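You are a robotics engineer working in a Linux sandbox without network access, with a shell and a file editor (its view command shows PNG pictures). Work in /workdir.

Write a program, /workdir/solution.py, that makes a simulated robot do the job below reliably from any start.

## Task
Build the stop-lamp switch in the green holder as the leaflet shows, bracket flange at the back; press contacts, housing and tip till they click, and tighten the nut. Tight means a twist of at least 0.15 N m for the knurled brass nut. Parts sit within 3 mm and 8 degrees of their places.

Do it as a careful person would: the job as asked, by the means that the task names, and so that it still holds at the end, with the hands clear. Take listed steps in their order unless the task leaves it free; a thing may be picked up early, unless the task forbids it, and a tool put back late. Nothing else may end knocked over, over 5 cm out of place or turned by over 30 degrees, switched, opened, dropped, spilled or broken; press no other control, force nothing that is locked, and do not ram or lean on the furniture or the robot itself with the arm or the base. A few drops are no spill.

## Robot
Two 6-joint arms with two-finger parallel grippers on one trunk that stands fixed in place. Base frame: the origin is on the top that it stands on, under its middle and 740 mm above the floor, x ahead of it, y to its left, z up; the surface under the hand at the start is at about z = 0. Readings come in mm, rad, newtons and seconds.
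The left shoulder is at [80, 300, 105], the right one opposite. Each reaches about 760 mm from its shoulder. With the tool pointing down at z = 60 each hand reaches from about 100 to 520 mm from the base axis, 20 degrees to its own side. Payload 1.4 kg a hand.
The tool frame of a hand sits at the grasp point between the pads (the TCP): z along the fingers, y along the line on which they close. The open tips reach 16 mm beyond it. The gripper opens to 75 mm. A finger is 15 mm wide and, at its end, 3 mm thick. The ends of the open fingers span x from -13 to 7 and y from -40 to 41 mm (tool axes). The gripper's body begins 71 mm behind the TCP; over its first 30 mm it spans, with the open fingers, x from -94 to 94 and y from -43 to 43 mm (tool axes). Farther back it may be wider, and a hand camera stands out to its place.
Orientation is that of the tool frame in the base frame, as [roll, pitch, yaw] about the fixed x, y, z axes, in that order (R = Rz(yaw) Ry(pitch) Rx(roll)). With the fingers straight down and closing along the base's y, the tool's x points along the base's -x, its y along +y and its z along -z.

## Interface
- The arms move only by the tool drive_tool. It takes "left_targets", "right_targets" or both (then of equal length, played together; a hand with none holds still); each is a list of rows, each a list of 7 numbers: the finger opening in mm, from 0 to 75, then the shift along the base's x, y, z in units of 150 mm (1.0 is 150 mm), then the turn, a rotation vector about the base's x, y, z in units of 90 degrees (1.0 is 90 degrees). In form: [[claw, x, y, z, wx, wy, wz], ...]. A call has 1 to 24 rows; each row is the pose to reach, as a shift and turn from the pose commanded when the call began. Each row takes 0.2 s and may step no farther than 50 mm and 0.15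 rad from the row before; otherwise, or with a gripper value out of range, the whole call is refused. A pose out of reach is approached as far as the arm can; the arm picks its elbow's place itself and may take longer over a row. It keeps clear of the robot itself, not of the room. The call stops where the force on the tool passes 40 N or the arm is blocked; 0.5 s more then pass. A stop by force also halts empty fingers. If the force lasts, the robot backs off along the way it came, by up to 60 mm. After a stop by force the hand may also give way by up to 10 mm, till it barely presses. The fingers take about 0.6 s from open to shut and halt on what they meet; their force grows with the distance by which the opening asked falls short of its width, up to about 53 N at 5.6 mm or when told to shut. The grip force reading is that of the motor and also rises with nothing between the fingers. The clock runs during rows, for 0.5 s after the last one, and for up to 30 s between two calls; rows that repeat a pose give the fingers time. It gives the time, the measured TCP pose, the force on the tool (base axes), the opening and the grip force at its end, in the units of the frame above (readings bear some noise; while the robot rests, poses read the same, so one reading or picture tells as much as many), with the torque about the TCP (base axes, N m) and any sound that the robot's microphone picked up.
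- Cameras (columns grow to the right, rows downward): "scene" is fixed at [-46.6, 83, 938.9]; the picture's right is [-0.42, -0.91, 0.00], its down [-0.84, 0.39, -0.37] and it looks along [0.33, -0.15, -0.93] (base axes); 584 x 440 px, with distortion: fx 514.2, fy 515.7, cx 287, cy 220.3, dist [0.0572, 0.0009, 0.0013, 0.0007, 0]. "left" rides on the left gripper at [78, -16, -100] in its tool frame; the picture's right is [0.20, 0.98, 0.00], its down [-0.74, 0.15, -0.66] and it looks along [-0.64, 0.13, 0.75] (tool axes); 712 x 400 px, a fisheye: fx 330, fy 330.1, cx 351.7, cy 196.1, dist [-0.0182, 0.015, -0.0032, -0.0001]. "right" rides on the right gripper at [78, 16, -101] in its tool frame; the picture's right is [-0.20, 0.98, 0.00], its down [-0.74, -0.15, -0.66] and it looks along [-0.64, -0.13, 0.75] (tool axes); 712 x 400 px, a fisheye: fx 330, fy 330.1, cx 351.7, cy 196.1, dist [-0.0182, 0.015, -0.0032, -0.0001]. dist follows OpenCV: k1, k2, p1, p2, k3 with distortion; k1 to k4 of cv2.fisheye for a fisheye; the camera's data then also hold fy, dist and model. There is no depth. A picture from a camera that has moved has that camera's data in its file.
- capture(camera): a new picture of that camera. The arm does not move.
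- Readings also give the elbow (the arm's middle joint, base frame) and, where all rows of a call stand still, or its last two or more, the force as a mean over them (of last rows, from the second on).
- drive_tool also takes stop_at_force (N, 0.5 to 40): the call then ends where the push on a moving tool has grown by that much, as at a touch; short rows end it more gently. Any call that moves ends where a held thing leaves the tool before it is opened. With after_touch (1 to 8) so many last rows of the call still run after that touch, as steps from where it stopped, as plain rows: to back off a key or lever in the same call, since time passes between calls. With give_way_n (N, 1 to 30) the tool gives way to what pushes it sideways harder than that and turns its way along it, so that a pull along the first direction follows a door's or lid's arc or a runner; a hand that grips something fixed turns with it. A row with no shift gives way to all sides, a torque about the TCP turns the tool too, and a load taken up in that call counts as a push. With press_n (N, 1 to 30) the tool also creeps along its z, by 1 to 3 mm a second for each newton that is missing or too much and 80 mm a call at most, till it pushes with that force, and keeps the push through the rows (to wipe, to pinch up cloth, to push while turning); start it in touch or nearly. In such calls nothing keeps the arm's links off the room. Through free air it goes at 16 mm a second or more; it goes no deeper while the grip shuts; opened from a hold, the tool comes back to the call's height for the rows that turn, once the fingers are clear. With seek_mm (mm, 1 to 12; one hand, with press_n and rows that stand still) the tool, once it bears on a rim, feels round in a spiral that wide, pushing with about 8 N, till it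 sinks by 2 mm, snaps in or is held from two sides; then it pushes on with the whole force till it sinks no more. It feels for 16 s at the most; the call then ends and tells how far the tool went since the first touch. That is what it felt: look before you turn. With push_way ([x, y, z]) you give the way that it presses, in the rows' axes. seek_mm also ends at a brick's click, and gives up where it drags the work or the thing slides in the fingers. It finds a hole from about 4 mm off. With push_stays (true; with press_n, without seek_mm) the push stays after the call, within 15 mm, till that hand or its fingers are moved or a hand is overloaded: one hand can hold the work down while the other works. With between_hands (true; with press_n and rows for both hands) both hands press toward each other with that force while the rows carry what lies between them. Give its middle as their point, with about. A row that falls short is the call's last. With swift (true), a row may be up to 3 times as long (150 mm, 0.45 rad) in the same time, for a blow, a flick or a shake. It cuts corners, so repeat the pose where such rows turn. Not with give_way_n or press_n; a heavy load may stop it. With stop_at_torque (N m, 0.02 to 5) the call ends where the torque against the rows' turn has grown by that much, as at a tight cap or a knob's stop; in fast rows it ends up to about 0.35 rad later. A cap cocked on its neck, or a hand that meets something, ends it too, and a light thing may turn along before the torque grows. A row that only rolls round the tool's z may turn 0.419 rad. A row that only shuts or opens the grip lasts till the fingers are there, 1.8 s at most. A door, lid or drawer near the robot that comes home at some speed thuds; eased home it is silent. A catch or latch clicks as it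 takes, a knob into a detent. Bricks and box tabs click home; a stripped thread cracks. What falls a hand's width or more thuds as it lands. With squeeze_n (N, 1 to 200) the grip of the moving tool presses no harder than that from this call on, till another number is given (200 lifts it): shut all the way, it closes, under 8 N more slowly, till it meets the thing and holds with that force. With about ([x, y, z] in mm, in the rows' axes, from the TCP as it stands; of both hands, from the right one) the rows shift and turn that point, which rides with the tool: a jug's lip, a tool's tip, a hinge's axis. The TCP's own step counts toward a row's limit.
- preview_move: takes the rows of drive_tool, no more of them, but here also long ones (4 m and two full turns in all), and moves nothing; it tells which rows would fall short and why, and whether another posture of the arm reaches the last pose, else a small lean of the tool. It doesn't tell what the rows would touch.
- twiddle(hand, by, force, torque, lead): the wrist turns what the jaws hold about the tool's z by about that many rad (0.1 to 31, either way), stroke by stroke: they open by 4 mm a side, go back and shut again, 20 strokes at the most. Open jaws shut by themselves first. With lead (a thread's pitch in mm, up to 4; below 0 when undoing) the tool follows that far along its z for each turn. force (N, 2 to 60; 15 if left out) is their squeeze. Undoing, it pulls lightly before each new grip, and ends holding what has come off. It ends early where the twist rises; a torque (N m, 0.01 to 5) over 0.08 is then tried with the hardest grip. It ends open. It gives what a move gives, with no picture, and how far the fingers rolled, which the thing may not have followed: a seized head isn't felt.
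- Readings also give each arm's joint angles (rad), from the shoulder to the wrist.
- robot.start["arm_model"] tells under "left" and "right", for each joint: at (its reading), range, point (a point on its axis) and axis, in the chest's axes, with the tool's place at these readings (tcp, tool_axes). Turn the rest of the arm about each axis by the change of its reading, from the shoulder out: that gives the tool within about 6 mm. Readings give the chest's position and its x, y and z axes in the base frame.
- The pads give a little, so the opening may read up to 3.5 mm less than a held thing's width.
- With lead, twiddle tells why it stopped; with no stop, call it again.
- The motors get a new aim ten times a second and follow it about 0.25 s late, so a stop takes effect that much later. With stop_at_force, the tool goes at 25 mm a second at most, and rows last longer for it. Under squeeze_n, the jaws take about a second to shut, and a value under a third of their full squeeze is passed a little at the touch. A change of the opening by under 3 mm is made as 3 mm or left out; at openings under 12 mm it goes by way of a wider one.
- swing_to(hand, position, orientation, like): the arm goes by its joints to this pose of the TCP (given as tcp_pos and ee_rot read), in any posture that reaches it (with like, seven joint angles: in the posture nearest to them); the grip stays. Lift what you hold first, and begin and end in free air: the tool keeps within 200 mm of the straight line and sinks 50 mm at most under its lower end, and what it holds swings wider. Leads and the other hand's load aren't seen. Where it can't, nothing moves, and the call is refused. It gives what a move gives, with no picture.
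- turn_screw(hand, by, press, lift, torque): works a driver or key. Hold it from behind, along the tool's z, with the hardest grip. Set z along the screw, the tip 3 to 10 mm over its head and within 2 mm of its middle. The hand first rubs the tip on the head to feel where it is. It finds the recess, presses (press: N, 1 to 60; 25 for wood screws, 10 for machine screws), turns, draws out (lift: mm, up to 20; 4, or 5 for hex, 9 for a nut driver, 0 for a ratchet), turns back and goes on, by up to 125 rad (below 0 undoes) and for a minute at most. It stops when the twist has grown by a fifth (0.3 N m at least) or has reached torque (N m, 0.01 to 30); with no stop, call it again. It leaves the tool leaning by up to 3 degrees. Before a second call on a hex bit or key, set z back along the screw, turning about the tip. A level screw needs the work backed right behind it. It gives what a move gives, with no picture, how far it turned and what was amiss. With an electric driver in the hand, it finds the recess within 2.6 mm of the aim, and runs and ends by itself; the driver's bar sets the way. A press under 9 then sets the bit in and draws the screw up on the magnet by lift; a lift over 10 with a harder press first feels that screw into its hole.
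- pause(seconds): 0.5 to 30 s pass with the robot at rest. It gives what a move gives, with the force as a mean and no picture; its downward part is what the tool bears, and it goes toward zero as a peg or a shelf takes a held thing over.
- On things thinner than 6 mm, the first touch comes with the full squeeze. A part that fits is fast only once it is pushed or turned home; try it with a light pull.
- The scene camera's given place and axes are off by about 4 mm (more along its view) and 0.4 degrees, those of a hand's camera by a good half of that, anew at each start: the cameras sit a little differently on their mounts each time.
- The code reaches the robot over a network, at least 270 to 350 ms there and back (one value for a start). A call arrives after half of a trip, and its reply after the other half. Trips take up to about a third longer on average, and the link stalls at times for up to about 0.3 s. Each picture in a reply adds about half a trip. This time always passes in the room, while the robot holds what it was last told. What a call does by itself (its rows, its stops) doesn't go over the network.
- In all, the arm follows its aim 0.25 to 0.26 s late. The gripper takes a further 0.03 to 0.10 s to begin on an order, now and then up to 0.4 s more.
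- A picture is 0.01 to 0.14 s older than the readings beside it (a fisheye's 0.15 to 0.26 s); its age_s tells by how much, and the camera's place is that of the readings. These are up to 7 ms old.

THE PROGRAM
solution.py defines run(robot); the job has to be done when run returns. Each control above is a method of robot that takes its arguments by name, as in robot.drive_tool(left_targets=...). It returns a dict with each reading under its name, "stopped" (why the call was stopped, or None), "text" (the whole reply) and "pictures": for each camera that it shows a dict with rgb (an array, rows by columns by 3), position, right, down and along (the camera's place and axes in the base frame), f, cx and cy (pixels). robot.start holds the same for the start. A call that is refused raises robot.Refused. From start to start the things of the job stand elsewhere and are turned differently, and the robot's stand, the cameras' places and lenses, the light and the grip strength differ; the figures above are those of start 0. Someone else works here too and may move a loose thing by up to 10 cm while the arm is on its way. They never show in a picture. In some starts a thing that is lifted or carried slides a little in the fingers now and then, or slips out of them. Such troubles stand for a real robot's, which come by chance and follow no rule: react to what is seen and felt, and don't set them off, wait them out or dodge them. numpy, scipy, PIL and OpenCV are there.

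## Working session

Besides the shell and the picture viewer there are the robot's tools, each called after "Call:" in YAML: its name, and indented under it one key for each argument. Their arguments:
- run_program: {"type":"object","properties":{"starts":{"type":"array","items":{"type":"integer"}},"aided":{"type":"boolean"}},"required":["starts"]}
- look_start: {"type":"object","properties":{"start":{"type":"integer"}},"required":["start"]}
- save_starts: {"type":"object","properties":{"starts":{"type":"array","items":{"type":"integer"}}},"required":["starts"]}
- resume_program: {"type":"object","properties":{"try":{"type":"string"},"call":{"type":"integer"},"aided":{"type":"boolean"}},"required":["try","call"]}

Start 0 reads:
t: 0.0
left_tcp_pos: [398.9, 296.6, 130.3]
left_ee_rot: [-3.133, 0.005, -3.133]
left_contact_force: [-0.3, 0.0, -0.3]
left_wrist_torque: [0.02, -0.03, 0.01]
left_opening: 75.1
left_gripper_force: 0.0
left_joint angles: [0.003, 0.433, 0.0, 1.276, 1.428, 1.562, 0.012]
left_elbow: [191.1, 299.1, 345.0]
right_tcp_pos: [399.6, -296.9, 130.8]
right_ee_rot: [3.133, 0.007, 3.133]
right_contact_force: [0.1, 0.3, 0.1]
right_wrist_torque: [0.03, -0.02, 0.03]
right_opening: 75.1
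right_gripper_force: 0.2
right_joint angles: [0.003, 0.435, 0.0, 1.271, 1.429, 1.562, 0.012]
right_elbow: [191.0, -300.0, 345.1]
chest position: [-0.1, -0.1, 104.9]
chest axes: [[1.0, 0.0, 0.0], [0.0, 1.0, 0.0], [0.0, 0.0, 1.0]]
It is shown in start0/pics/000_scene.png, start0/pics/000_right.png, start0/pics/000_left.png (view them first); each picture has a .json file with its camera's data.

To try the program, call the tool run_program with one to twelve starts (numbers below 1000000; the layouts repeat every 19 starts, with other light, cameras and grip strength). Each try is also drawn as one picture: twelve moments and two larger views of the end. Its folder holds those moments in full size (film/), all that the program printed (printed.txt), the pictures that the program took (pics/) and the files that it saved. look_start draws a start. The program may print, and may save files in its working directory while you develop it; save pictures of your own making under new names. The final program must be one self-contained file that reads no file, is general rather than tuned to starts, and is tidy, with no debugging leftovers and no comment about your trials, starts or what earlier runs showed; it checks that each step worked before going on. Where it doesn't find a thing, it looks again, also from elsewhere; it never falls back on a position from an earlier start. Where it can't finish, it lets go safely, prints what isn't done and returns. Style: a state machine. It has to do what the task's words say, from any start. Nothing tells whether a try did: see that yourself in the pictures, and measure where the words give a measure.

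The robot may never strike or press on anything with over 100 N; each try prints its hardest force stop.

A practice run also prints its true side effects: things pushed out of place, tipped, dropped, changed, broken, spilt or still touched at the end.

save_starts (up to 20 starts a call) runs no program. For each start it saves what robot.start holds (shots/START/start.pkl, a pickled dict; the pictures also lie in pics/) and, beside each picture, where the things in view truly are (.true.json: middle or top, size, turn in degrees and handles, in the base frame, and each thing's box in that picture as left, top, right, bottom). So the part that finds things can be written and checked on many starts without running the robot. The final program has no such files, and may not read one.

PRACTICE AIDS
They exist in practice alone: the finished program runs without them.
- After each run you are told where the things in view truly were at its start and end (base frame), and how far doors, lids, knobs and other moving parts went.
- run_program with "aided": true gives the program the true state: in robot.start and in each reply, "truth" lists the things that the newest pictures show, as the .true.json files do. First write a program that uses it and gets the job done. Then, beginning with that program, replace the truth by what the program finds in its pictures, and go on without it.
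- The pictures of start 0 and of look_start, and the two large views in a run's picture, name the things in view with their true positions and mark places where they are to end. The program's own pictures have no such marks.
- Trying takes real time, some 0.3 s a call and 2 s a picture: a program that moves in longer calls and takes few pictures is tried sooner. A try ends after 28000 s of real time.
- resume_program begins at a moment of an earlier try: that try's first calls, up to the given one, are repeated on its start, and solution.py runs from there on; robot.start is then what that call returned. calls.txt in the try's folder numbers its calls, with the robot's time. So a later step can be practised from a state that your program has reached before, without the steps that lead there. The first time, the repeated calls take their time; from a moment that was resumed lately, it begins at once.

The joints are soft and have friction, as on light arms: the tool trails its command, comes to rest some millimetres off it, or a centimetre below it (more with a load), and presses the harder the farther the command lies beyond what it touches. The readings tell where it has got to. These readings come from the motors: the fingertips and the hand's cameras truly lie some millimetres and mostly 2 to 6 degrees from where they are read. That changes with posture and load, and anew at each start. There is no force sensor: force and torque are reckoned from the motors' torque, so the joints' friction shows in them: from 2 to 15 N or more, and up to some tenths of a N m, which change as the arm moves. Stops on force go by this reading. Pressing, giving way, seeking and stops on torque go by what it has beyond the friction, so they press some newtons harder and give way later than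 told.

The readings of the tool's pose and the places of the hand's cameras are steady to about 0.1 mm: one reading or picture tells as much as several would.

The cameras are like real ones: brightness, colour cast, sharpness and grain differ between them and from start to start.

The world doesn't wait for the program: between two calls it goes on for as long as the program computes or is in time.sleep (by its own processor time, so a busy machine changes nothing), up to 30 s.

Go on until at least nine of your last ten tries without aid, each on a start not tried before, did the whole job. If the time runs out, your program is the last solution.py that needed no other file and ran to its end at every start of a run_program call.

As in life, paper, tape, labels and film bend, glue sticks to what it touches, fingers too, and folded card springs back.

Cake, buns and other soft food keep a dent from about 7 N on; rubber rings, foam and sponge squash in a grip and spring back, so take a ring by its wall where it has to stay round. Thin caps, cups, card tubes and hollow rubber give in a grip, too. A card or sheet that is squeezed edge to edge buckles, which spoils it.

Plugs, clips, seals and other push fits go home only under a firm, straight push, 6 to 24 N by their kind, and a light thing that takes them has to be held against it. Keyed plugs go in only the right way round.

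```bash
cd /workdir; ls -laR . | head -50; cat start0/pics/*.json; nproc; free -g; python3 -c "import sys,cv2,numpy,scipy;print(sys.version,cv2.__version__,numpy.__version__,scipy.__version__)"
```

```text
.:
total 16
drwxr-xr-x  4 agent agent 4096 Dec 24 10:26 .
drwxr-xr-x 22 root  root  4096 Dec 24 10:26 ..
drwxr-xr-x  2 agent agent 4096 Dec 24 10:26 pics
drwxr-xr-x  3 agent agent 4096 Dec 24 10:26 start0

./pics:
total 8
drwxr-xr-x 2 agent agent 4096 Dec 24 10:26 .
drwxr-xr-x 4 agent agent 4096 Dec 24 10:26 ..

./start0:
total 12
drwxr-xr-x 3 agent agent 4096 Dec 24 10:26 .
drwxr-xr-x 4 agent agent 4096 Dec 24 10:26 ..
drwxr-xr-x 2 agent agent 4096 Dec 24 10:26 pics

./start0/pics:
total 1176
drwxr-xr-x 2 agent agent   4096 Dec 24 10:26 .
drwxr-xr-x 3 agent agent   4096 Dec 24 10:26 ..
-rw-r--r-- 1 agent agent    272 Jan  1  1970 000_left.json
-rw-r--r-- 1 agent agent 454349 Jan  1  1970 000_left.png
-rw-r--r-- 1 agent agent    274 Jan  1  1970 000_right.json
-rw-r--r-- 1 agent agent 343634 Jan  1  1970 000_right.png
-rw-r--r-- 1 agent agent    271 Jan  1  1970 000_scene.json
-rw-r--r-- 1 agent agent 384717 Jan  1  1970 000_scene.png
{"position": [321.5, 280.4, 230.5], "right": [-0.2114, 0.9773, -0.0096], "down": [0.7337, 0.1652, 0.6592], "along": [0.6459, 0.1322, -0.752], "f": 330.0, "cx": 351.7, "cy": 196.1, "fy": 330.1, "dist": [-0.0182, 0.015, -0.0032, -0.0001], "model": "fisheye", "age_s": 0.195}{"position": [320.2, -280.7, 229.7], "right": [0.2102, 0.9776, 0.0103], "down": [0.7332, -0.1646, 0.6598], "along": [0.6467, -0.1312, -0.7514], "f": 330.0, "cx": 351.7, "cy": 196.1, "fy": 330.1, "dist": [-0.0182, 0.015, -0.0032, -0.0001], "model": "fisheye", "age_s": 0.174}{"position": [-46.6, 83.0, 938.9], "right": [-0.4191, -0.9079, 0.0], "down": [-0.8445, 0.3898, -0.3673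], "along": [0.3335, -0.154, -0.9301], "f": 514.2, "cx": 287.0, "cy": 220.3, "fy": 515.7, "dist": [0.0572, 0.0009, 0.0013, 0.0007, 0], "model": "radial", "age_s": 0.094}2
               total        used        free      shared  buff/cache   available
Mem:               3           0           3           0           0           3
Swap:              0           0           0
3.13.15 (main, Aug  5 2026, 12:25:43) [GCC 15.3.0] 4.12.0 2.3.5 1.16.1
```

View /workdir/start0/pics/000_scene.png

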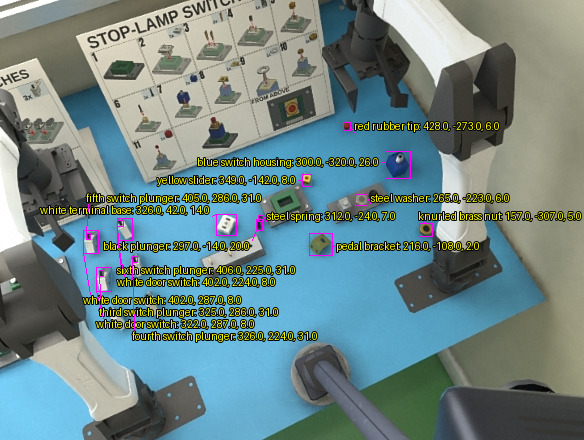

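View /workdir/start0/pics/000_right.png

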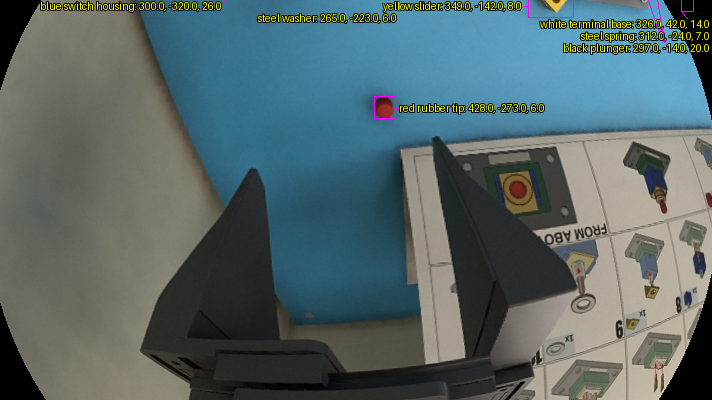

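View /workdir/start0/pics/000_left.png

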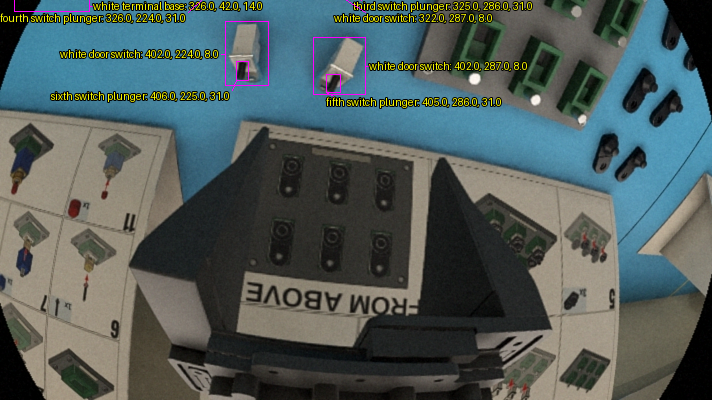

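Call:
save_starts:
  starts: [0,1,2,3,4,5,6,7,8,9,10,11,12,13,14,15,16,17,18]

```text
shots/0: start.pkl, pics/000_scene.true.json, pics/000_right.true.json, pics/000_left.true.json
shots/1: start.pkl, pics/000_scene.true.json, pics/000_right.true.json, pics/000_left.true.json
shots/2: start.pkl, pics/000_scene.true.json, pics/000_right.true.json, pics/000_left.true.json
shots/3: start.pkl, pics/000_scene.true.json, pics/000_right.true.json, pics/000_left.true.json
shots/4: start.pkl, pics/000_scene.true.json, pics/000_right.true.json, pics/000_left.true.json
shots/5: start.pkl, pics/000_scene.true.json, pics/000_right.true.json, pics/000_left.true.json
shots/6: start.pkl, pics/000_scene.true.json, pics/000_right.true.json, pics/000_left.true.json
shots/7: start.pkl, pics/000_scene.true.json, pics/000_right.true.json, pics/000_left.true.json
shots/8: start.pkl, pics/000_scene.true.json, pics/000_right.true.json, pics/000_left.true.json
shots/9: start.pkl, pics/000_scene.true.json, pics/000_right.true.json, pics/000_left.true.json
shots/10: start.pkl, pics/000_scene.true.json, pics/000_right.true.json, pics/000_left.true.json
shots/11: start.pkl, pics/000_scene.true.json, pics/000_right.true.json, pics/000_left.true.json
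shots/12: start.pkl, pics/000_scene.true.json, pics/000_right.true.json, pics/000_left.true.json
shots/13: start.pkl, pics/000_scene.true.json, pics/000_right.true.json, pics/000_left.true.json
shots/14: start.pkl, pics/000_scene.true.json, pics/000_right.true.json, pics/000_left.true.json
shots/15: start.pkl, pics/000_scene.true.json, pics/000_right.true.json, pics/000_left.true.json
shots/16: start.pkl, pics/000_scene.true.json, pics/000_right.true.json, pics/000_left.true.json
shots/17: start.pkl, pics/000_scene.true.json, pics/000_right.true.json, pics/000_left.true.json
shots/18: start.pkl, pics/000_scene.true.json, pics/000_right.true.json, pics/000_left.true.json
```

```bash
cd /workdir; ls shots/0 shots/0/pics; python3 -c "
import json,pickle
d=json.load(open('shots/0/pics/000_scene.true.json'))
print(type(d))
for t in (d if isinstance(d,list) else d.items()): print(t)
s=pickle.load(open('shots/0/start.pkl','rb'))
for k,v in s.items():
    if k=='pictures':
        for c,p in v.items(): print(c,{a:(b if a!='rgb' else b.shape) for a,b in p.items()})
    else: print(k,':',v)
"
```

```text
shots/0:
pics
start.pkl

shots/0/pics:
000_left.json
000_left.png
000_left.true.json
000_right.json
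000_right.png
000_right.true.json
000_scene.json
000_scene.png
000_scene.true.json
<class 'dict'>
('time_s', 0.0)
('things', [{'name': 'white terminal base', 'centre': [326.0, 42.0, 14.0], 'size': [34.0, 28.0, 28.0], 'yaw': -48.0, 'tilt': 0, 'foot_top_z': [0.0, 28.0], 'box': [216, 214, 236, 235]}, {'name': 'steel spring', 'centre': [312.0, -24.0, 7.0], 'size': [8.0, 8.0, 14.0], 'yaw': 172.0, 'tilt': 0, 'foot_top_z': [0.0, 14.0], 'box': [258, 215, 263, 221]}, {'name': 'yellow slider', 'centre': [349.0, -142.0, 8.0], 'size': [15.0, 15.0, 16.0], 'yaw': -131.0, 'tilt': 0, 'foot_top_z': [0.0, 16.0], 'box': [302, 174, 311, 186]}, {'name': 'black plunger', 'centre': [297.0, -14.0, 20.0], 'size': [11.0, 11.0, 41.0], 'yaw': -107.0, 'tilt': 0, 'foot_top_z': [0.0, 41.0], 'box': [256, 219, 262, 230]}, {'name': 'pedal bracket', 'centre': [216.0, -108.0, 2.0], 'size': [26.0, 32.0, 22.0], 'yaw': 18.0, 'tilt': 34, 'foot_top_z': [-17.0, 20.0], 'box': [309, 233, 332, 255]}, {'name': 'steel washer', 'centre': [265.0, -223.0, 6.0], 'size': [23.0, 24.0, 2.0], 'yaw': -98.0, 'tilt': 0, 'foot_top_z': [5.0, 7.0], 'box': [355, 194, 367, 205]}, {'name': 'blue switch housing', 'centre': [300.0, -320.0, 26.0], 'size': [34.0, 28.0, 51.0], 'yaw': 179.0, 'tilt': 0, 'foot_top_z': [0.0, 51.0], 'box': [385, 151, 410, 178]}, {'name': 'knurled brass nut', 'centre': [157.0, -307.0, 5.0], 'size': [23.0, 24.0, 9.0], 'yaw': -72.0, 'tilt': 0, 'foot_top_z': [0.0, 9.0], 'box': [419, 223, 432, 236]}, {'name': 'red rubber tip', 'centre': [428.0, -273.0, 6.0], 'size': [14.0, 14.0, 12.0], 'yaw': 157.0, 'tilt': 0, 'foot_top_z': [0.0, 12.0], 'box': [343, 122, 350, 130]}, {'name': 'fifth switch plunger', 'centre': [405.0, 286.0, 31.0], 'handles': [[409.0, 285.0, 35.0]], 'moves': 'slides', 'axis': [-0.64, 0.23, -0.73], 'now':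 0.0, 'shut_open': [0.0, 8.0], 'box': [86, 233, 90, 239]}, {'name': 'white door switch', 'centre': [402.0, 287.0, 8.0], 'size': [45.0, 18.0, 28.0], 'yaw': -20.0, 'tilt': 43, 'foot_top_z': [-18.0, 33.0], 'box': [83, 230, 98, 253]}, {'name': 'sixth switch plunger', 'centre': [406.0, 225.0, 31.0], 'handles': [[409.0, 225.0, 35.0]], 'moves': 'slides', 'axis': [-0.68, -0.08, -0.73], 'now': 0.0, 'shut_open': [0.0, 8.0], 'box': [117, 220, 123, 226]}, {'name': 'third switch plunger', 'centre': [325.0, 286.0, 31.0], 'handles': [[329.0, 285.0, 35.0]], 'moves': 'slides', 'axis': [-0.64, 0.23, -0.73], 'now': 0.0, 'shut_open': [0.0, 8.0], 'box': [99, 270, 103, 276]}, {'name': 'white door switch', 'centre': [402.0, 224.0, 8.0], 'size': [45.0, 18.0, 28.0], 'yaw': 7.0, 'tilt': 43, 'foot_top_z': [-18.0, 33.0], 'box': [117, 218, 132, 240]}, {'name': 'white door switch', 'centre': [322.0, 287.0, 8.0], 'size': [45.0, 18.0, 28.0], 'yaw': -20.0, 'tilt': 43, 'foot_top_z': [-18.0, 33.0], 'box': [96, 267, 111, 291]}, {'name': 'fourth switch plunger', 'centre': [326.0, 224.0, 31.0], 'handles': [[330.0, 223.0, 35.0]], 'moves': 'slides', 'axis': [-0.68, 0.05, -0.73], 'now': 0.0, 'shut_open': [0.0, 8.0], 'box': [132, 256, 137, 262]}])
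stopped : None
text : t: 0.0
left_tcp_pos: [398.9, 296.6, 130.3]
left_ee_rot: [-3.133, 0.005, -3.133]
left_contact_force: [-0.3, 0.0, -0.3]
left_wrist_torque: [0.02, -0.03, 0.01]
left_opening: 75.1
left_gripper_force: 0.0
left_joint angles: [0.003, 0.433, 0.0, 1.276, 1.428, 1.562, 0.012]
left_elbow: [191.1, 299.1, 345.0]
right_tcp_pos: [399.6, -296.9, 130.8]
right_ee_rot: [3.133, 0.007, 3.133]
right_contact_force: [0.1, 0.3, 0.1]
right_wrist_torque: [0.03, -0.02, 0.03]
right_opening: 75.1
right_gripper_force: 0.2
right_joint angles: [0.003, 0.435, 0.0, 1.271, 1.429, 1.562, 0.012]
right_elbow: [191.0, -300.0, 345.1]
chest position: [-0.1, -0.1, 104.9]
chest axes: [[1.0, 0.0, 0.0], [0.0, 1.0, 0.0], [0.0, 0.0, 1.0]]
t : 0.0
left_tcp_pos : [398.9, 296.6, 130.3]
left_ee_rot : [-3.133, 0.005, -3.133]
left_contact_force : [-0.3, 0.0, -0.3]
left_wrist_torque : [0.02, -0.03, 0.01]
left_opening : 75.1
left_gripper_force : 0.0
left_joint angles : [0.003, 0.433, 0.0, 1.276, 1.428, 1.562, 0.012]
left_elbow : [191.1, 299.1, 345.0]
right_tcp_pos : [399.6, -296.9, 130.8]
right_ee_rot : [3.133, 0.007, 3.133]
right_contact_force : [0.1, 0.3, 0.1]
right_wrist_torque : [0.03, -0.02, 0.03]
right_opening : 75.1
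right_gripper_force : 0.2
right_joint angles : [0.003, 0.435, 0.0, 1.271, 1.429, 1.562, 0.012]
right_elbow : [191.0, -300.0, 345.1]
chest position : [-0.1, -0.1, 104.9]
chest axes : [[1.0, 0.0, 0.0], [0.0, 1.0, 0.0], [0.0, 0.0, 1.0]]
scene {'position': array([-46.6,  83. , 938.9]), 'right': array([-0.4191, -0.9079,  0.    ]), 'down': array([-0.8445,  0.3898, -0.3673]), 'along': array([ 0.3335, -0.154 , -0.9301]), 'f': 514.2, 'cx': 287.0, 'cy': 220.3, 'fy': 515.7, 'dist': array([0.0572, 0.0009, 0.0013, 0.0007, 0.    ]), 'model': 'radial', 'age_s': 0.094, 'rgb': (440, 584, 3)}
right {'position': array([ 320.2, -280.7,  229.7]), 'right': array([0.2102, 0.9776, 0.0103]), 'down': array([ 0.7332, -0.1646,  0.6598]), 'along': array([ 0.6467, -0.1312, -0.7514]), 'f': 330.0, 'cx': 351.7, 'cy': 196.1, 'fy': 330.1, 'dist': array([-0.0182,  0.015 , -0.0032, -0.0001]), 'model': 'fisheye', 'age_s': 0.174, 'rgb': (400, 712, 3)}
left {'position': array([321.5, 280.4, 230.5]), 'right': array([-0.2114,  0.9773, -0.0096]), 'down': array([0.7337, 0.1652, 0.6592]), 'along': array([ 0.6459,  0.1322, -0.752 ]), 'f': 330.0, 'cx': 351.7, 'cy': 196.1, 'fy': 330.1, 'dist': array([-0.0182,  0.015 , -0.0032, -0.0001]), 'model': 'fisheye', 'age_s': 0.195, 'rgb': (400, 712, 3)}
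arm_model : {'left': {'at': [0.00401, 0.43214, 0.0, 1.27566, 1.42768, 1.56172, 0.01239], 'range': [[-2.58309, 3.01942], [-1.53589, 2.05949], [0.0, 0.0], [0.03491, 3.05433], [-1.53589, 1.53589], [0.03491, 3.10669], [-2.05949, 2.05949]], 'point': [[60.0, 300.0, -40.9], [80.0, 299.9, 0.0], [80.0, 299.9, 0.0], [190.6, 299.5, 239.8], [441.5, 298.4, 265.7], [481.4, 298.3, 192.0], [442.1, 298.1, 156.4]], 'axis': [[0.0, 0.0, -1.0], [0.004, 1.0, 0.0], [0.0, 0.0, 0.0], [0.004, 1.0, 0.0], [0.004, 1.0, 0.0], [1.0, -0.004, 0.006], [-0.006, 0.0091, 0.9999]], 'slides': [False, False, False, False, False, False, False], 'tcp': [398.9, 296.6, 25.2], 'tool_axes': [[-0.9999, -0.0084, -0.0059], [-0.0083, 0.9999, -0.0091], [0.006, -0.0091, -0.9999]]}, 'right': {'at': [0.00367, 0.43424, 0.0, 1.27008, 1.43012, 1.56172, 0.01152], 'range': [[-2.58309, 3.01942], [-1.53589, 2.05949], [0.0, 0.0], [0.03491, 3.05433], [-1.53589, 1.53589], [0.03491, 3.10669], [-2.05949, 2.05949]], 'point': [[60.0, -300.0, -40.9], [80.0, -299.9, 0.0], [80.0, -299.9, 0.0], [191.1, -299.5, 239.5], [441.9, -298.6, 266.4], [481.9, -298.5, 192.7], [442.6, -298.3, 157.1]], 'axis': [[0.0, 0.0, 1.0], [-0.0036, 1.0, 0.0], [0.0, 0.0, 0.0], [-0.0036, 1.0, 0.0], [-0.0036, 1.0, 0.0], [-1.0, -0.0036, -0.0072], [0.0071, 0.0091, -0.9999]], 'slides': [False, False, False, False, False, False, False], 'tcp': [399.6, -296.8, 25.8], 'tool_axes': [[-0.9999, 0.008, -0.0071], [0.0079, 0.9999, 0.0091], [0.0071, 0.0091, -0.9999]]}}
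```

```bash
cd /workdir; mkdir -p v; python3 -c "
import cv2,numpy as np
for k in range(0,19,4):
    ims=[cv2.imread(f'shots/{i}/pics/000_scene.png') for i in range(k,min(k+4,19))]
    ims=[cv2.resize(i,(876,660),interpolation=cv2.INTER_CUBIC) for i in ims]
    while len(ims)<4: ims.append(np.zeros_like(ims[0]))
    cv2.imwrite(f'v/sc{k}.png',np.vstack([np.hstack(ims[:2]),np.hstack(ims[2:])]))
im=cv2.imread('shots/0/pics/000_scene.png')
cv2.imwrite('v/z0.png',cv2.resize(im[130:290,180:450],None,fx=6,fy=6,interpolation=cv2.INTER_CUBIC))
cv2.imwrite('v/z1.png',cv2.resize(im[0:190,70:340],None,fx=6,fy=6,interpolation=cv2.INTER_CUBIC))
"
```

```text
(no output)
```

View /workdir/v/z0.png

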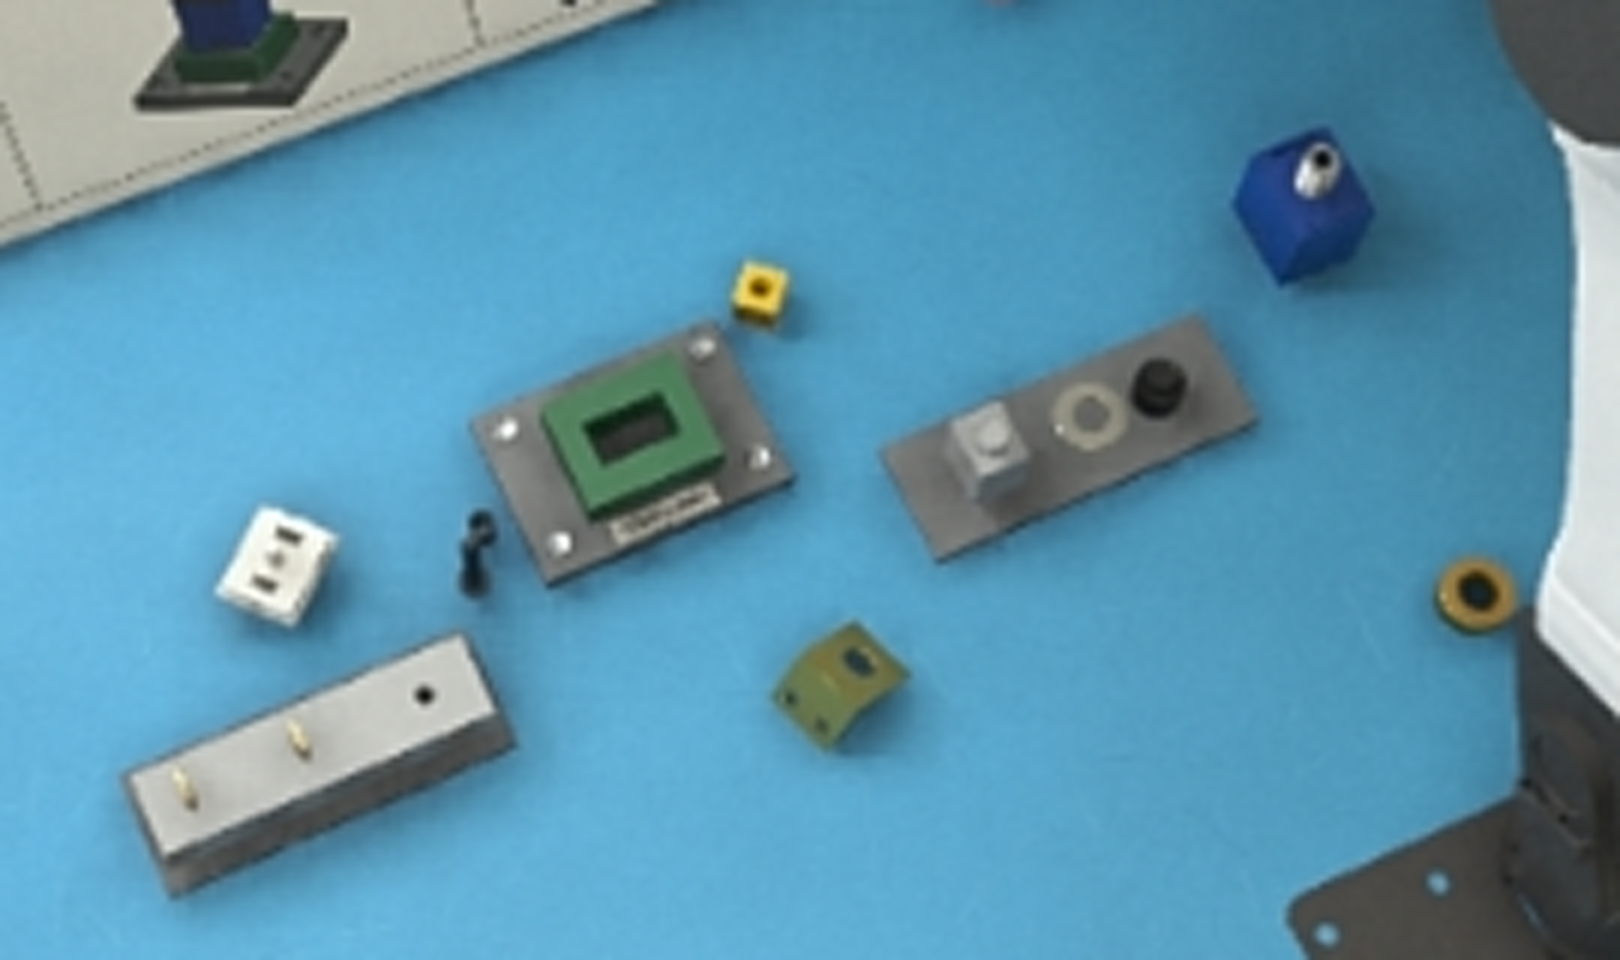

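View /workdir/v/z1.png

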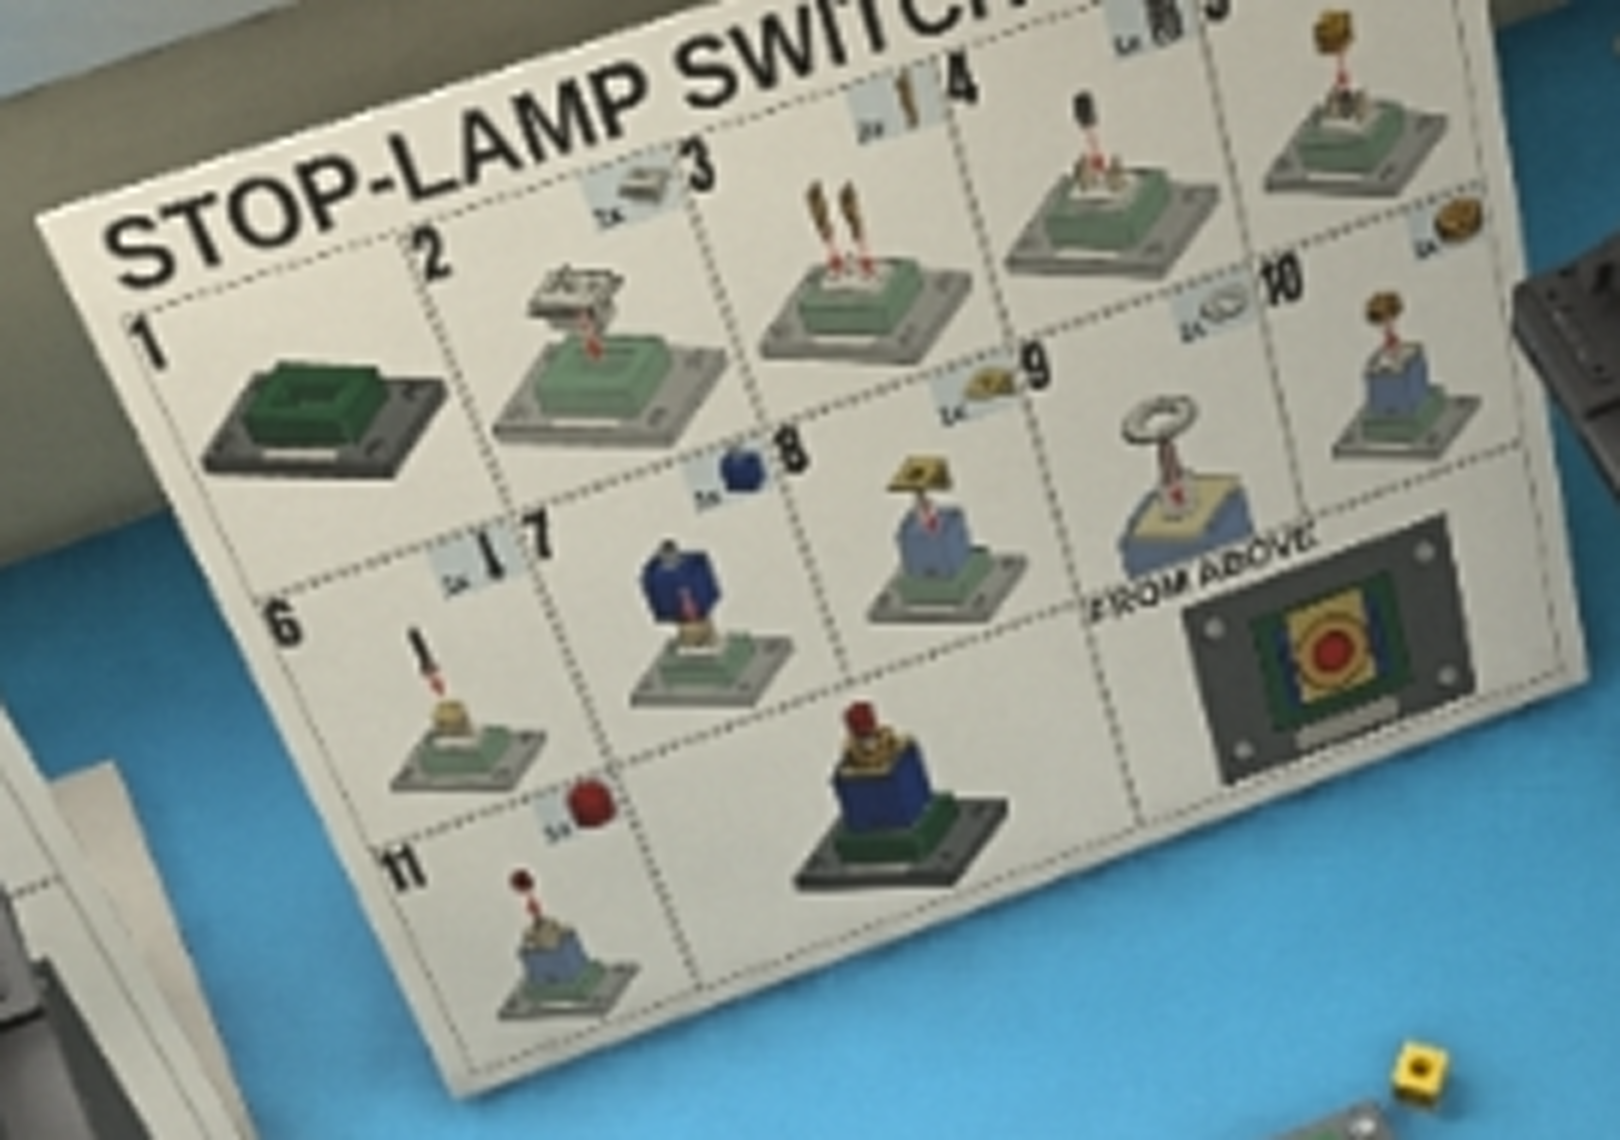

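View /workdir/v/sc0.png

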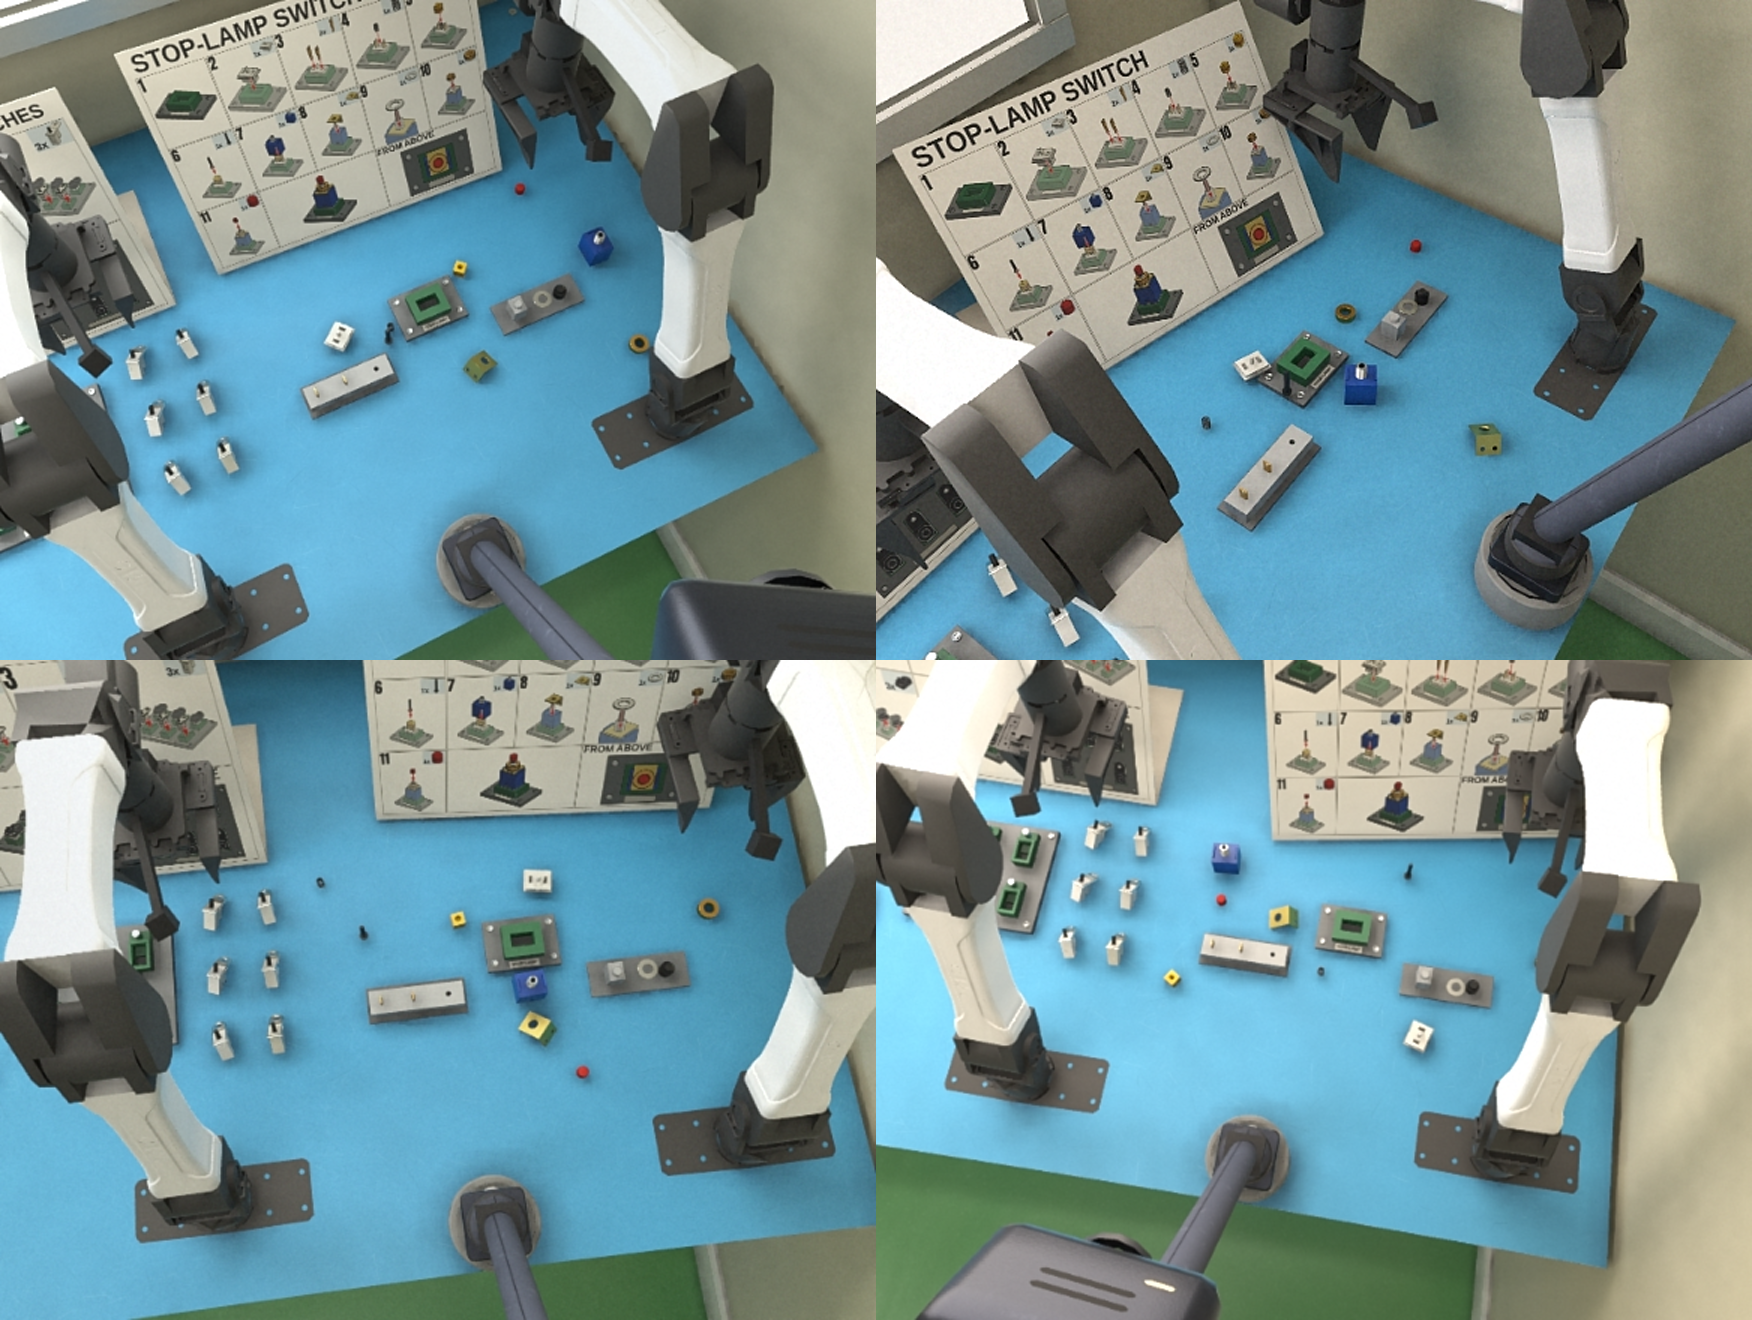

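```bash
cd /workdir; python3 -c "
import json,pickle
names={}
for i in range(19):
    seen={}
    for c in ['scene','left','right']:
        d=json.load(open(f'shots/{i}/pics/000_{c}.true.json'))
        for t in d['things']:
            if 'door' in t['name'] or 'switch plunger' in t['name']: continue
            seen[t['name']+str(t['centre'])]=t
    for t in seen.values(): names.setdefault(t['name'],[]).append((i,t))
for n,l in names.items():
    print(n, l[0][1].get('size'))
    print('   ', '; '.join(f\"{i}:{int(t['centre'][0])},{int(t['centre'][1])},{int(t['centre'][2])} y{int(t.get('yaw',0))}\"+(f\" t{t.get('tilt')}\" if t.get('tilt') else '') for i,t in l))
"
```

```text
white terminal base [34.0, 28.0, 28.0]
    0:326,42,14 y-48; 1:363,-43,14 y69; 2:392,-111,14 y80; 3:186,-186,14 y-16; 4:259,-76,14 y-100; 5:337,-140,14 y148; 6:345,119,14 y-23; 7:137,34,14 y5; 8:381,-145,14 y73; 9:243,171,14 y35; 10:137,-133,14 y-171; 11:179,-35,14 y-57; 12:412,-338,14 y-111; 13:370,87,14 y98; 14:196,-19,14 y-27; 15:322,72,14 y134; 16:215,-68,14 y-143; 17:74,91,14 y-136; 18:181,17,14 y120
steel spring [8.0, 8.0, 14.0]
    0:312,-24,7 y172; 1:358,44,7 y178; 2:425,156,7 y83; 3:255,-49,7 y-43; 4:449,103,7 y-69; 5:325,17,7 y-159; 6:279,172,7 y12; 7:370,-63,7 y-131; 8:161,40,7 y28; 9:325,124,7 y8; 11:414,-33,7 y-129; 12:354,-29,7 y130; 13:192,-129,7 y-74; 14:311,-238,7 y-58; 15:281,-27,7 y176; 16:375,-129,7 y-10; 17:193,-121,7 y98; 18:328,25,7 y-5
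yellow slider [15.0, 15.0, 16.0]
    0:349,-142,8 y-131; 1:410,160,8 y-40; 2:355,-7,8 y-172; 3:213,143,8 y58; 4:339,132,8 y-16; 5:308,-311,8 y25; 6:76,24,8 y-22; 7:363,79,8 y59; 8:238,-59,8 y90; 9:177,44,8 y-138; 10:149,71,8 y91; 11:177,38,8 y74; 12:321,-331,8 y30; 13:289,144,8 y-20; 14:368,-140,8 y-44; 15:276,-119,8 y22; 16:367,161,8 y-39; 17:325,88,8 y29; 18:215,-53,8 y30
black plunger [11.0, 11.0, 41.0]
    0:297,-14,20 y-107; 1:309,-36,28 y-43; 2:351,110,20 y-56; 3:409,-145,20 y-74; 4:318,-292,20 y-94; 5:331,-229,20 y-83; 6:173,-118,20 y-170; 7:247,180,20 y-62; 8:277,-165,25 y65; 9:331,-12,20 y-156; 10:405,-180,20 y-51; 11:376,64,20 y-97; 12:231,70,20 y156; 13:300,-49,28 y-161; 14:222,-242,20 y126; 15:188,-45,20 y-148; 16:182,-196,20 y174; 17:254,107,20 y-179; 18:420,-226,20 y122
pedal bracket [26.0, 32.0, 22.0]
    0:216,-108,2 y18 t34; 1:106,-115,2 y40 t34; 2:211,-85,2 y139 t34; 3:321,13,2 y-171 t34; 4:157,-112,2 y-68 t34; 5:240,-131,2 y-159 t34; 6:96,-122,2 y20 t34; 7:165,-180,2 y136 t34; 8:128,-170,2 y-97 t34; 9:285,-192,17 y-47 t17; 10:319,-175,2 y-159 t34; 11:118,-135,2 y-79 t34; 12:187,-355,2 y166 t34; 13:276,-321,2 y-143 t34; 14:266,-135,4 y51 t26; 15:250,-350,2 y-81 t34; 16:156,-122,2 y18 t34; 17:103,-116,2 y-126 t34; 18:100,-88,2 y9 t34
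steel washer [23.0, 24.0, 2.0]
    0:265,-223,6 y-98; 1:270,-228,6 y-99; 2:267,-226,6 y-91; 3:261,-227,6 y-88; 4:263,-247,18 y-90; 5:261,-213,6 y-82; 6:213,-247,18 y-90; 7:264,-210,6 y-87; 8:263,-246,18 y-91; 9:263,-247,18 y-90; 10:263,-247,18 y-90; 11:263,-247,18 y-90; 12:266,-323,6 y-100; 13:266,-222,6 y-97; 14:270,-228,6 y-96; 15:255,-215,6 y-98; 16:263,-247,18 y-90; 17:210,-213,6 y-81; 18:263,-247,18 y-90
blue switch housing [34.0, 28.0, 51.0]
    0:300,-320,26 y179; 1:247,-88,26 y-145; 2:260,-80,26 y94; 3:390,104,26 y-85; 4:274,-378,26 y-118; 5:192,2,26 y12; 6:323,-260,26 y56; 7:246,-88,26 y48; 8:313,-315,26 y113; 9:159,-251,26 y-142; 10:170,-219,26 y40; 11:346,-16,26 y93; 12:200,-88,26 y157; 13:243,-92,26 y59; 14:365,-252,26 y124; 15:361,-6,26 y-106; 16:360,-338,26 y-64; 17:302,-8,26 y-17; 18:337,-345,26 y56
knurled brass nut [23.0, 24.0, 9.0]
    0:157,-307,5 y-72; 1:326,-176,5 y153; 2:333,-313,5 y168; 3:314,-338,5 y99; 4:350,-153,5 y-120; 5:378,-209,5 y-85; 6:278,-139,5 y-159; 7:332,-282,5 y-93; 8:164,-72,5 y-149; 9:416,-218,5 y135; 10:228,-126,5 y160; 11:407,-72,5 y40; 12:368,-225,5 y160; 13:155,-100,5 y-92; 14:386,9,5 y6; 15:322,-384,5 y-147; 16:333,-165,5 y-83; 17:252,-348,5 y17; 18:358,-218,5 y10
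red rubber tip [14.0, 14.0, 12.0]
    0:428,-273,6 y157; 1:317,-325,6 y109; 2:154,-129,6 y-37; 3:334,101,6 y12; 4:375,8,6 y-87; 5:385,-381,6 y-154; 6:267,-296,6 y91; 7:340,12,6 y91; 8:330,-257,6 y143; 9:346,70,6 y-24; 10:334,-249,6 y-4; 11:354,-215,6 y30; 12:324,-67,6 y-127; 13:194,48,6 y-149; 14:332,-170,6 y63; 15:177,-168,6 y-14; 16:346,-231,6 y-48; 17:316,-138,6 y86; 18:343,73,6 y-78
brass contact [1.0, 10.0, 28.0]
    1:263,97,20 y-90; 1:263,59,20 y-90; 2:263,97,20 y-90; 3:263,97,20 y-90; 3:263,59,20 y-90; 8:263,97,20 y-90; 9:263,97,20 y-90; 11:263,97,20 y-90; 12:263,-3,20 y-90; 12:263,-41,20 y-90; 13:263,97,20 y-90; 13:263,59,20 y-90; 15:263,97,20 y-90; 16:263,97,20 y-90; 18:263,97,20 y-90; 18:263,59,20 y-90
leaflet [420.0, 193.0, 265.0]
    6:513,-189,133 y-94; 12:557,330,133 y-90; 17:507,430,133 y-90
```

View /workdir/v/sc4.png

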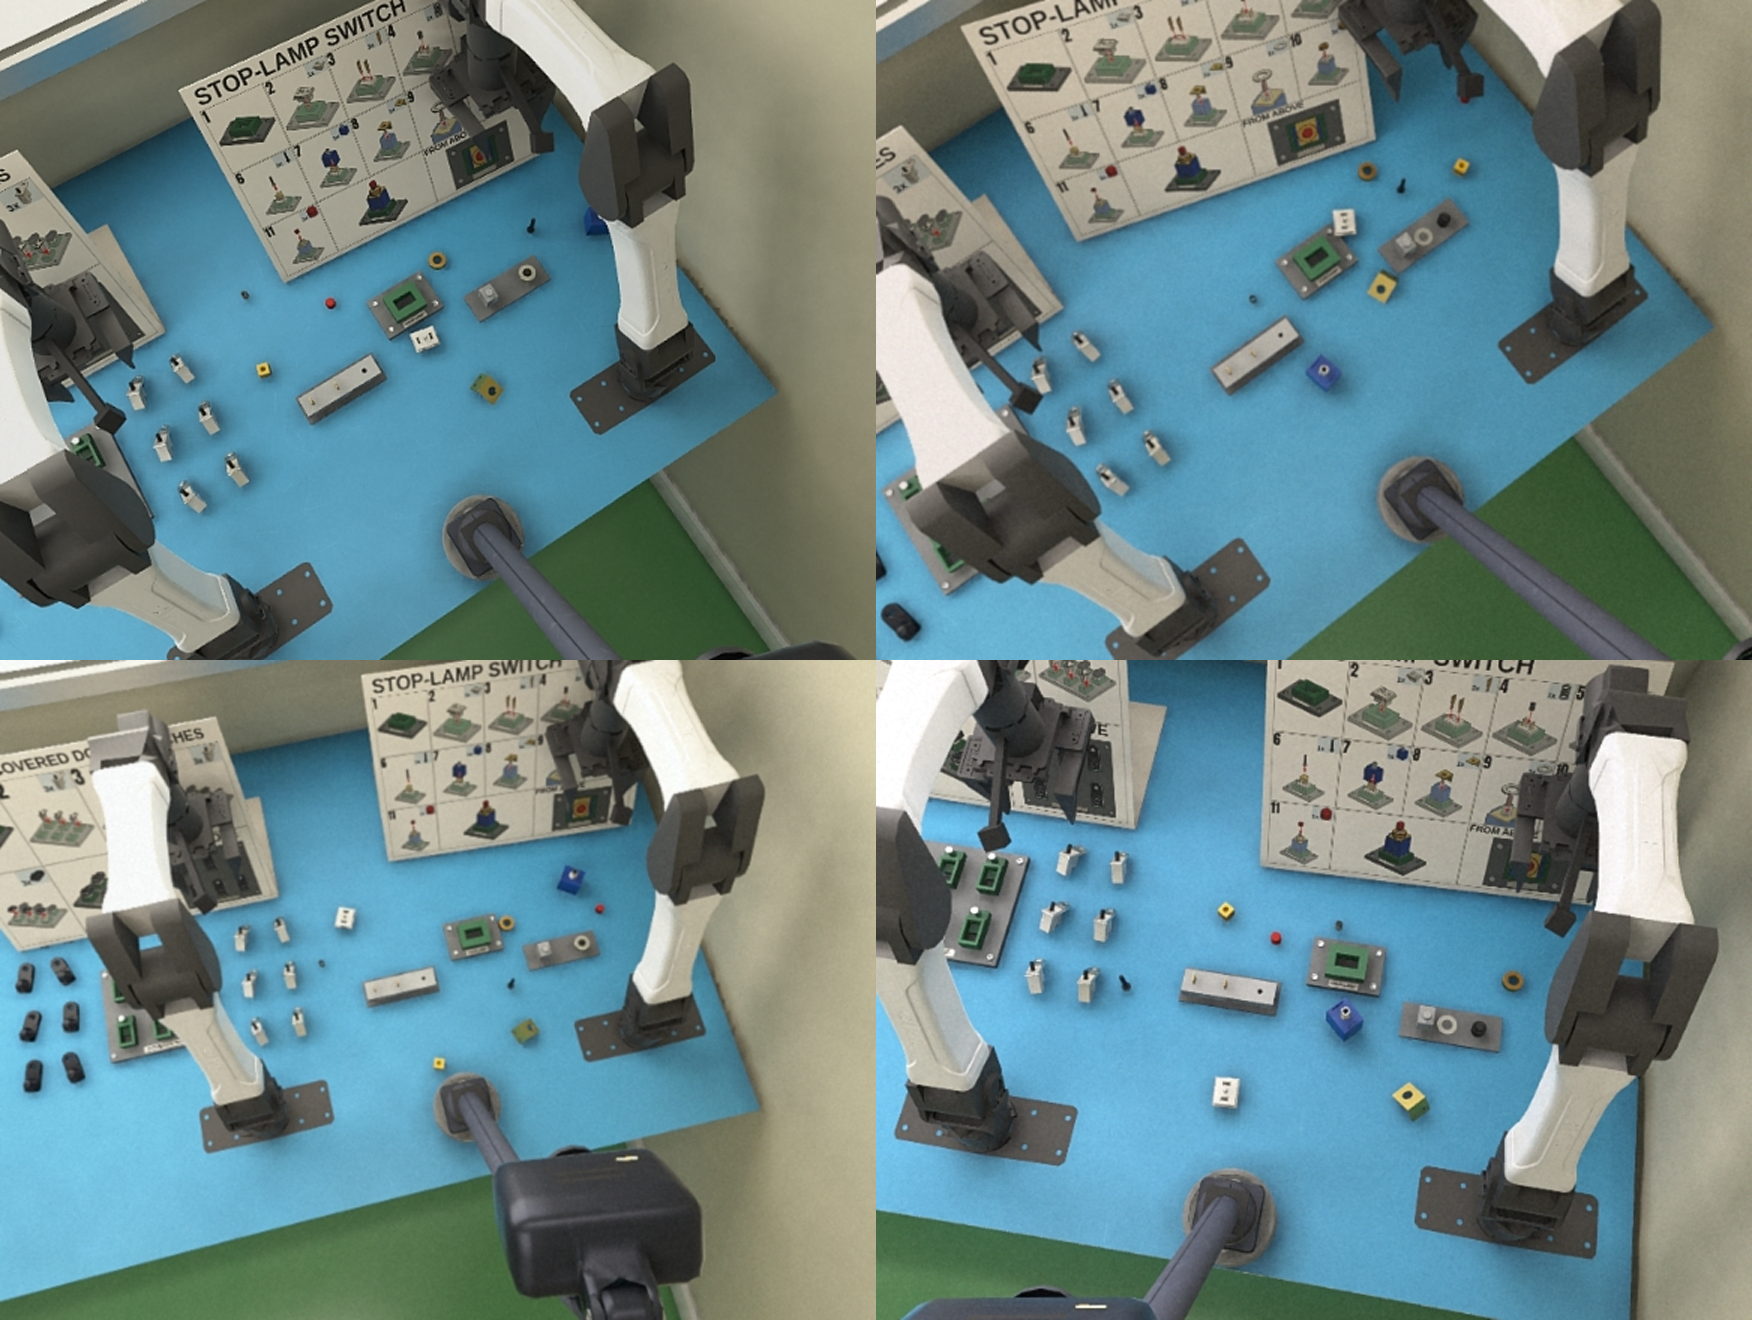

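```bash
cd /workdir; cat > tools.py <<'E'
import cv2,numpy as np,json,pickle
def project(cam,P):
    P=np.asarray(P,float); d=P-np.asarray(cam['position'])
    x=d@np.asarray(cam['right']); y=d@np.asarray(cam['down']); z=d@np.asarray(cam['along'])
    k=cam['dist']
    if cam['model']=='fisheye':
        r=np.hypot(x,y)+1e-9; t=np.arctan2(r,z); t2=t*t
        td=t*(1+t2*(k[0]+t2*(k[1]+t2*(k[2]+t2*k[3]))))
        a,b=td*x/r,td*y/r
    else:
        x=x/z;y=y/z;r2=x*x+y*y; g=1+r2*(k[0]+r2*(k[1]+r2*k[4]))
        a=x*g+2*k[2]*x*y+k[3]*(r2+2*x*x); b=y*g+k[2]*(r2+2*y*y)+2*k[3]*x*y
    return np.stack([cam['f']*a+cam['cx'],cam['fy']*b+cam['cy']],-1)
def top(cam,im,x0,x1,y0,y1,z=0,s=1.0):
    X,Y=np.meshgrid(np.arange(x1,x0,-1/s),np.arange(y1,y0,-1/s),indexing='ij')
    uv=project(cam,np.stack([X,Y,np.full_like(X,z)],-1)).astype(np.float32)
    return cv2.remap(im,uv[...,0],uv[...,1],cv2.INTER_CUBIC)
def load(p):
    cam=json.load(open(p+'.json')); return cam,cv2.imread(p+'.png')
E
python3 -c "
from tools import *
ims=[]
for i in range(8,19):
    cam,im=load(f'shots/{i}/pics/000_scene')
    t=top(cam,im,30,500,-430,230,0,0.95); cv2.putText(t,str(i),(5,30),0,1,(0,0,255),2); ims.append(t)
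ims.append(ims[0]*0)
cv2.imwrite('v/tops.png',np.vstack([np.hstack(ims[k:k+3]) for k in range(0,12,3)]))
"
```

```text
(no output)
```

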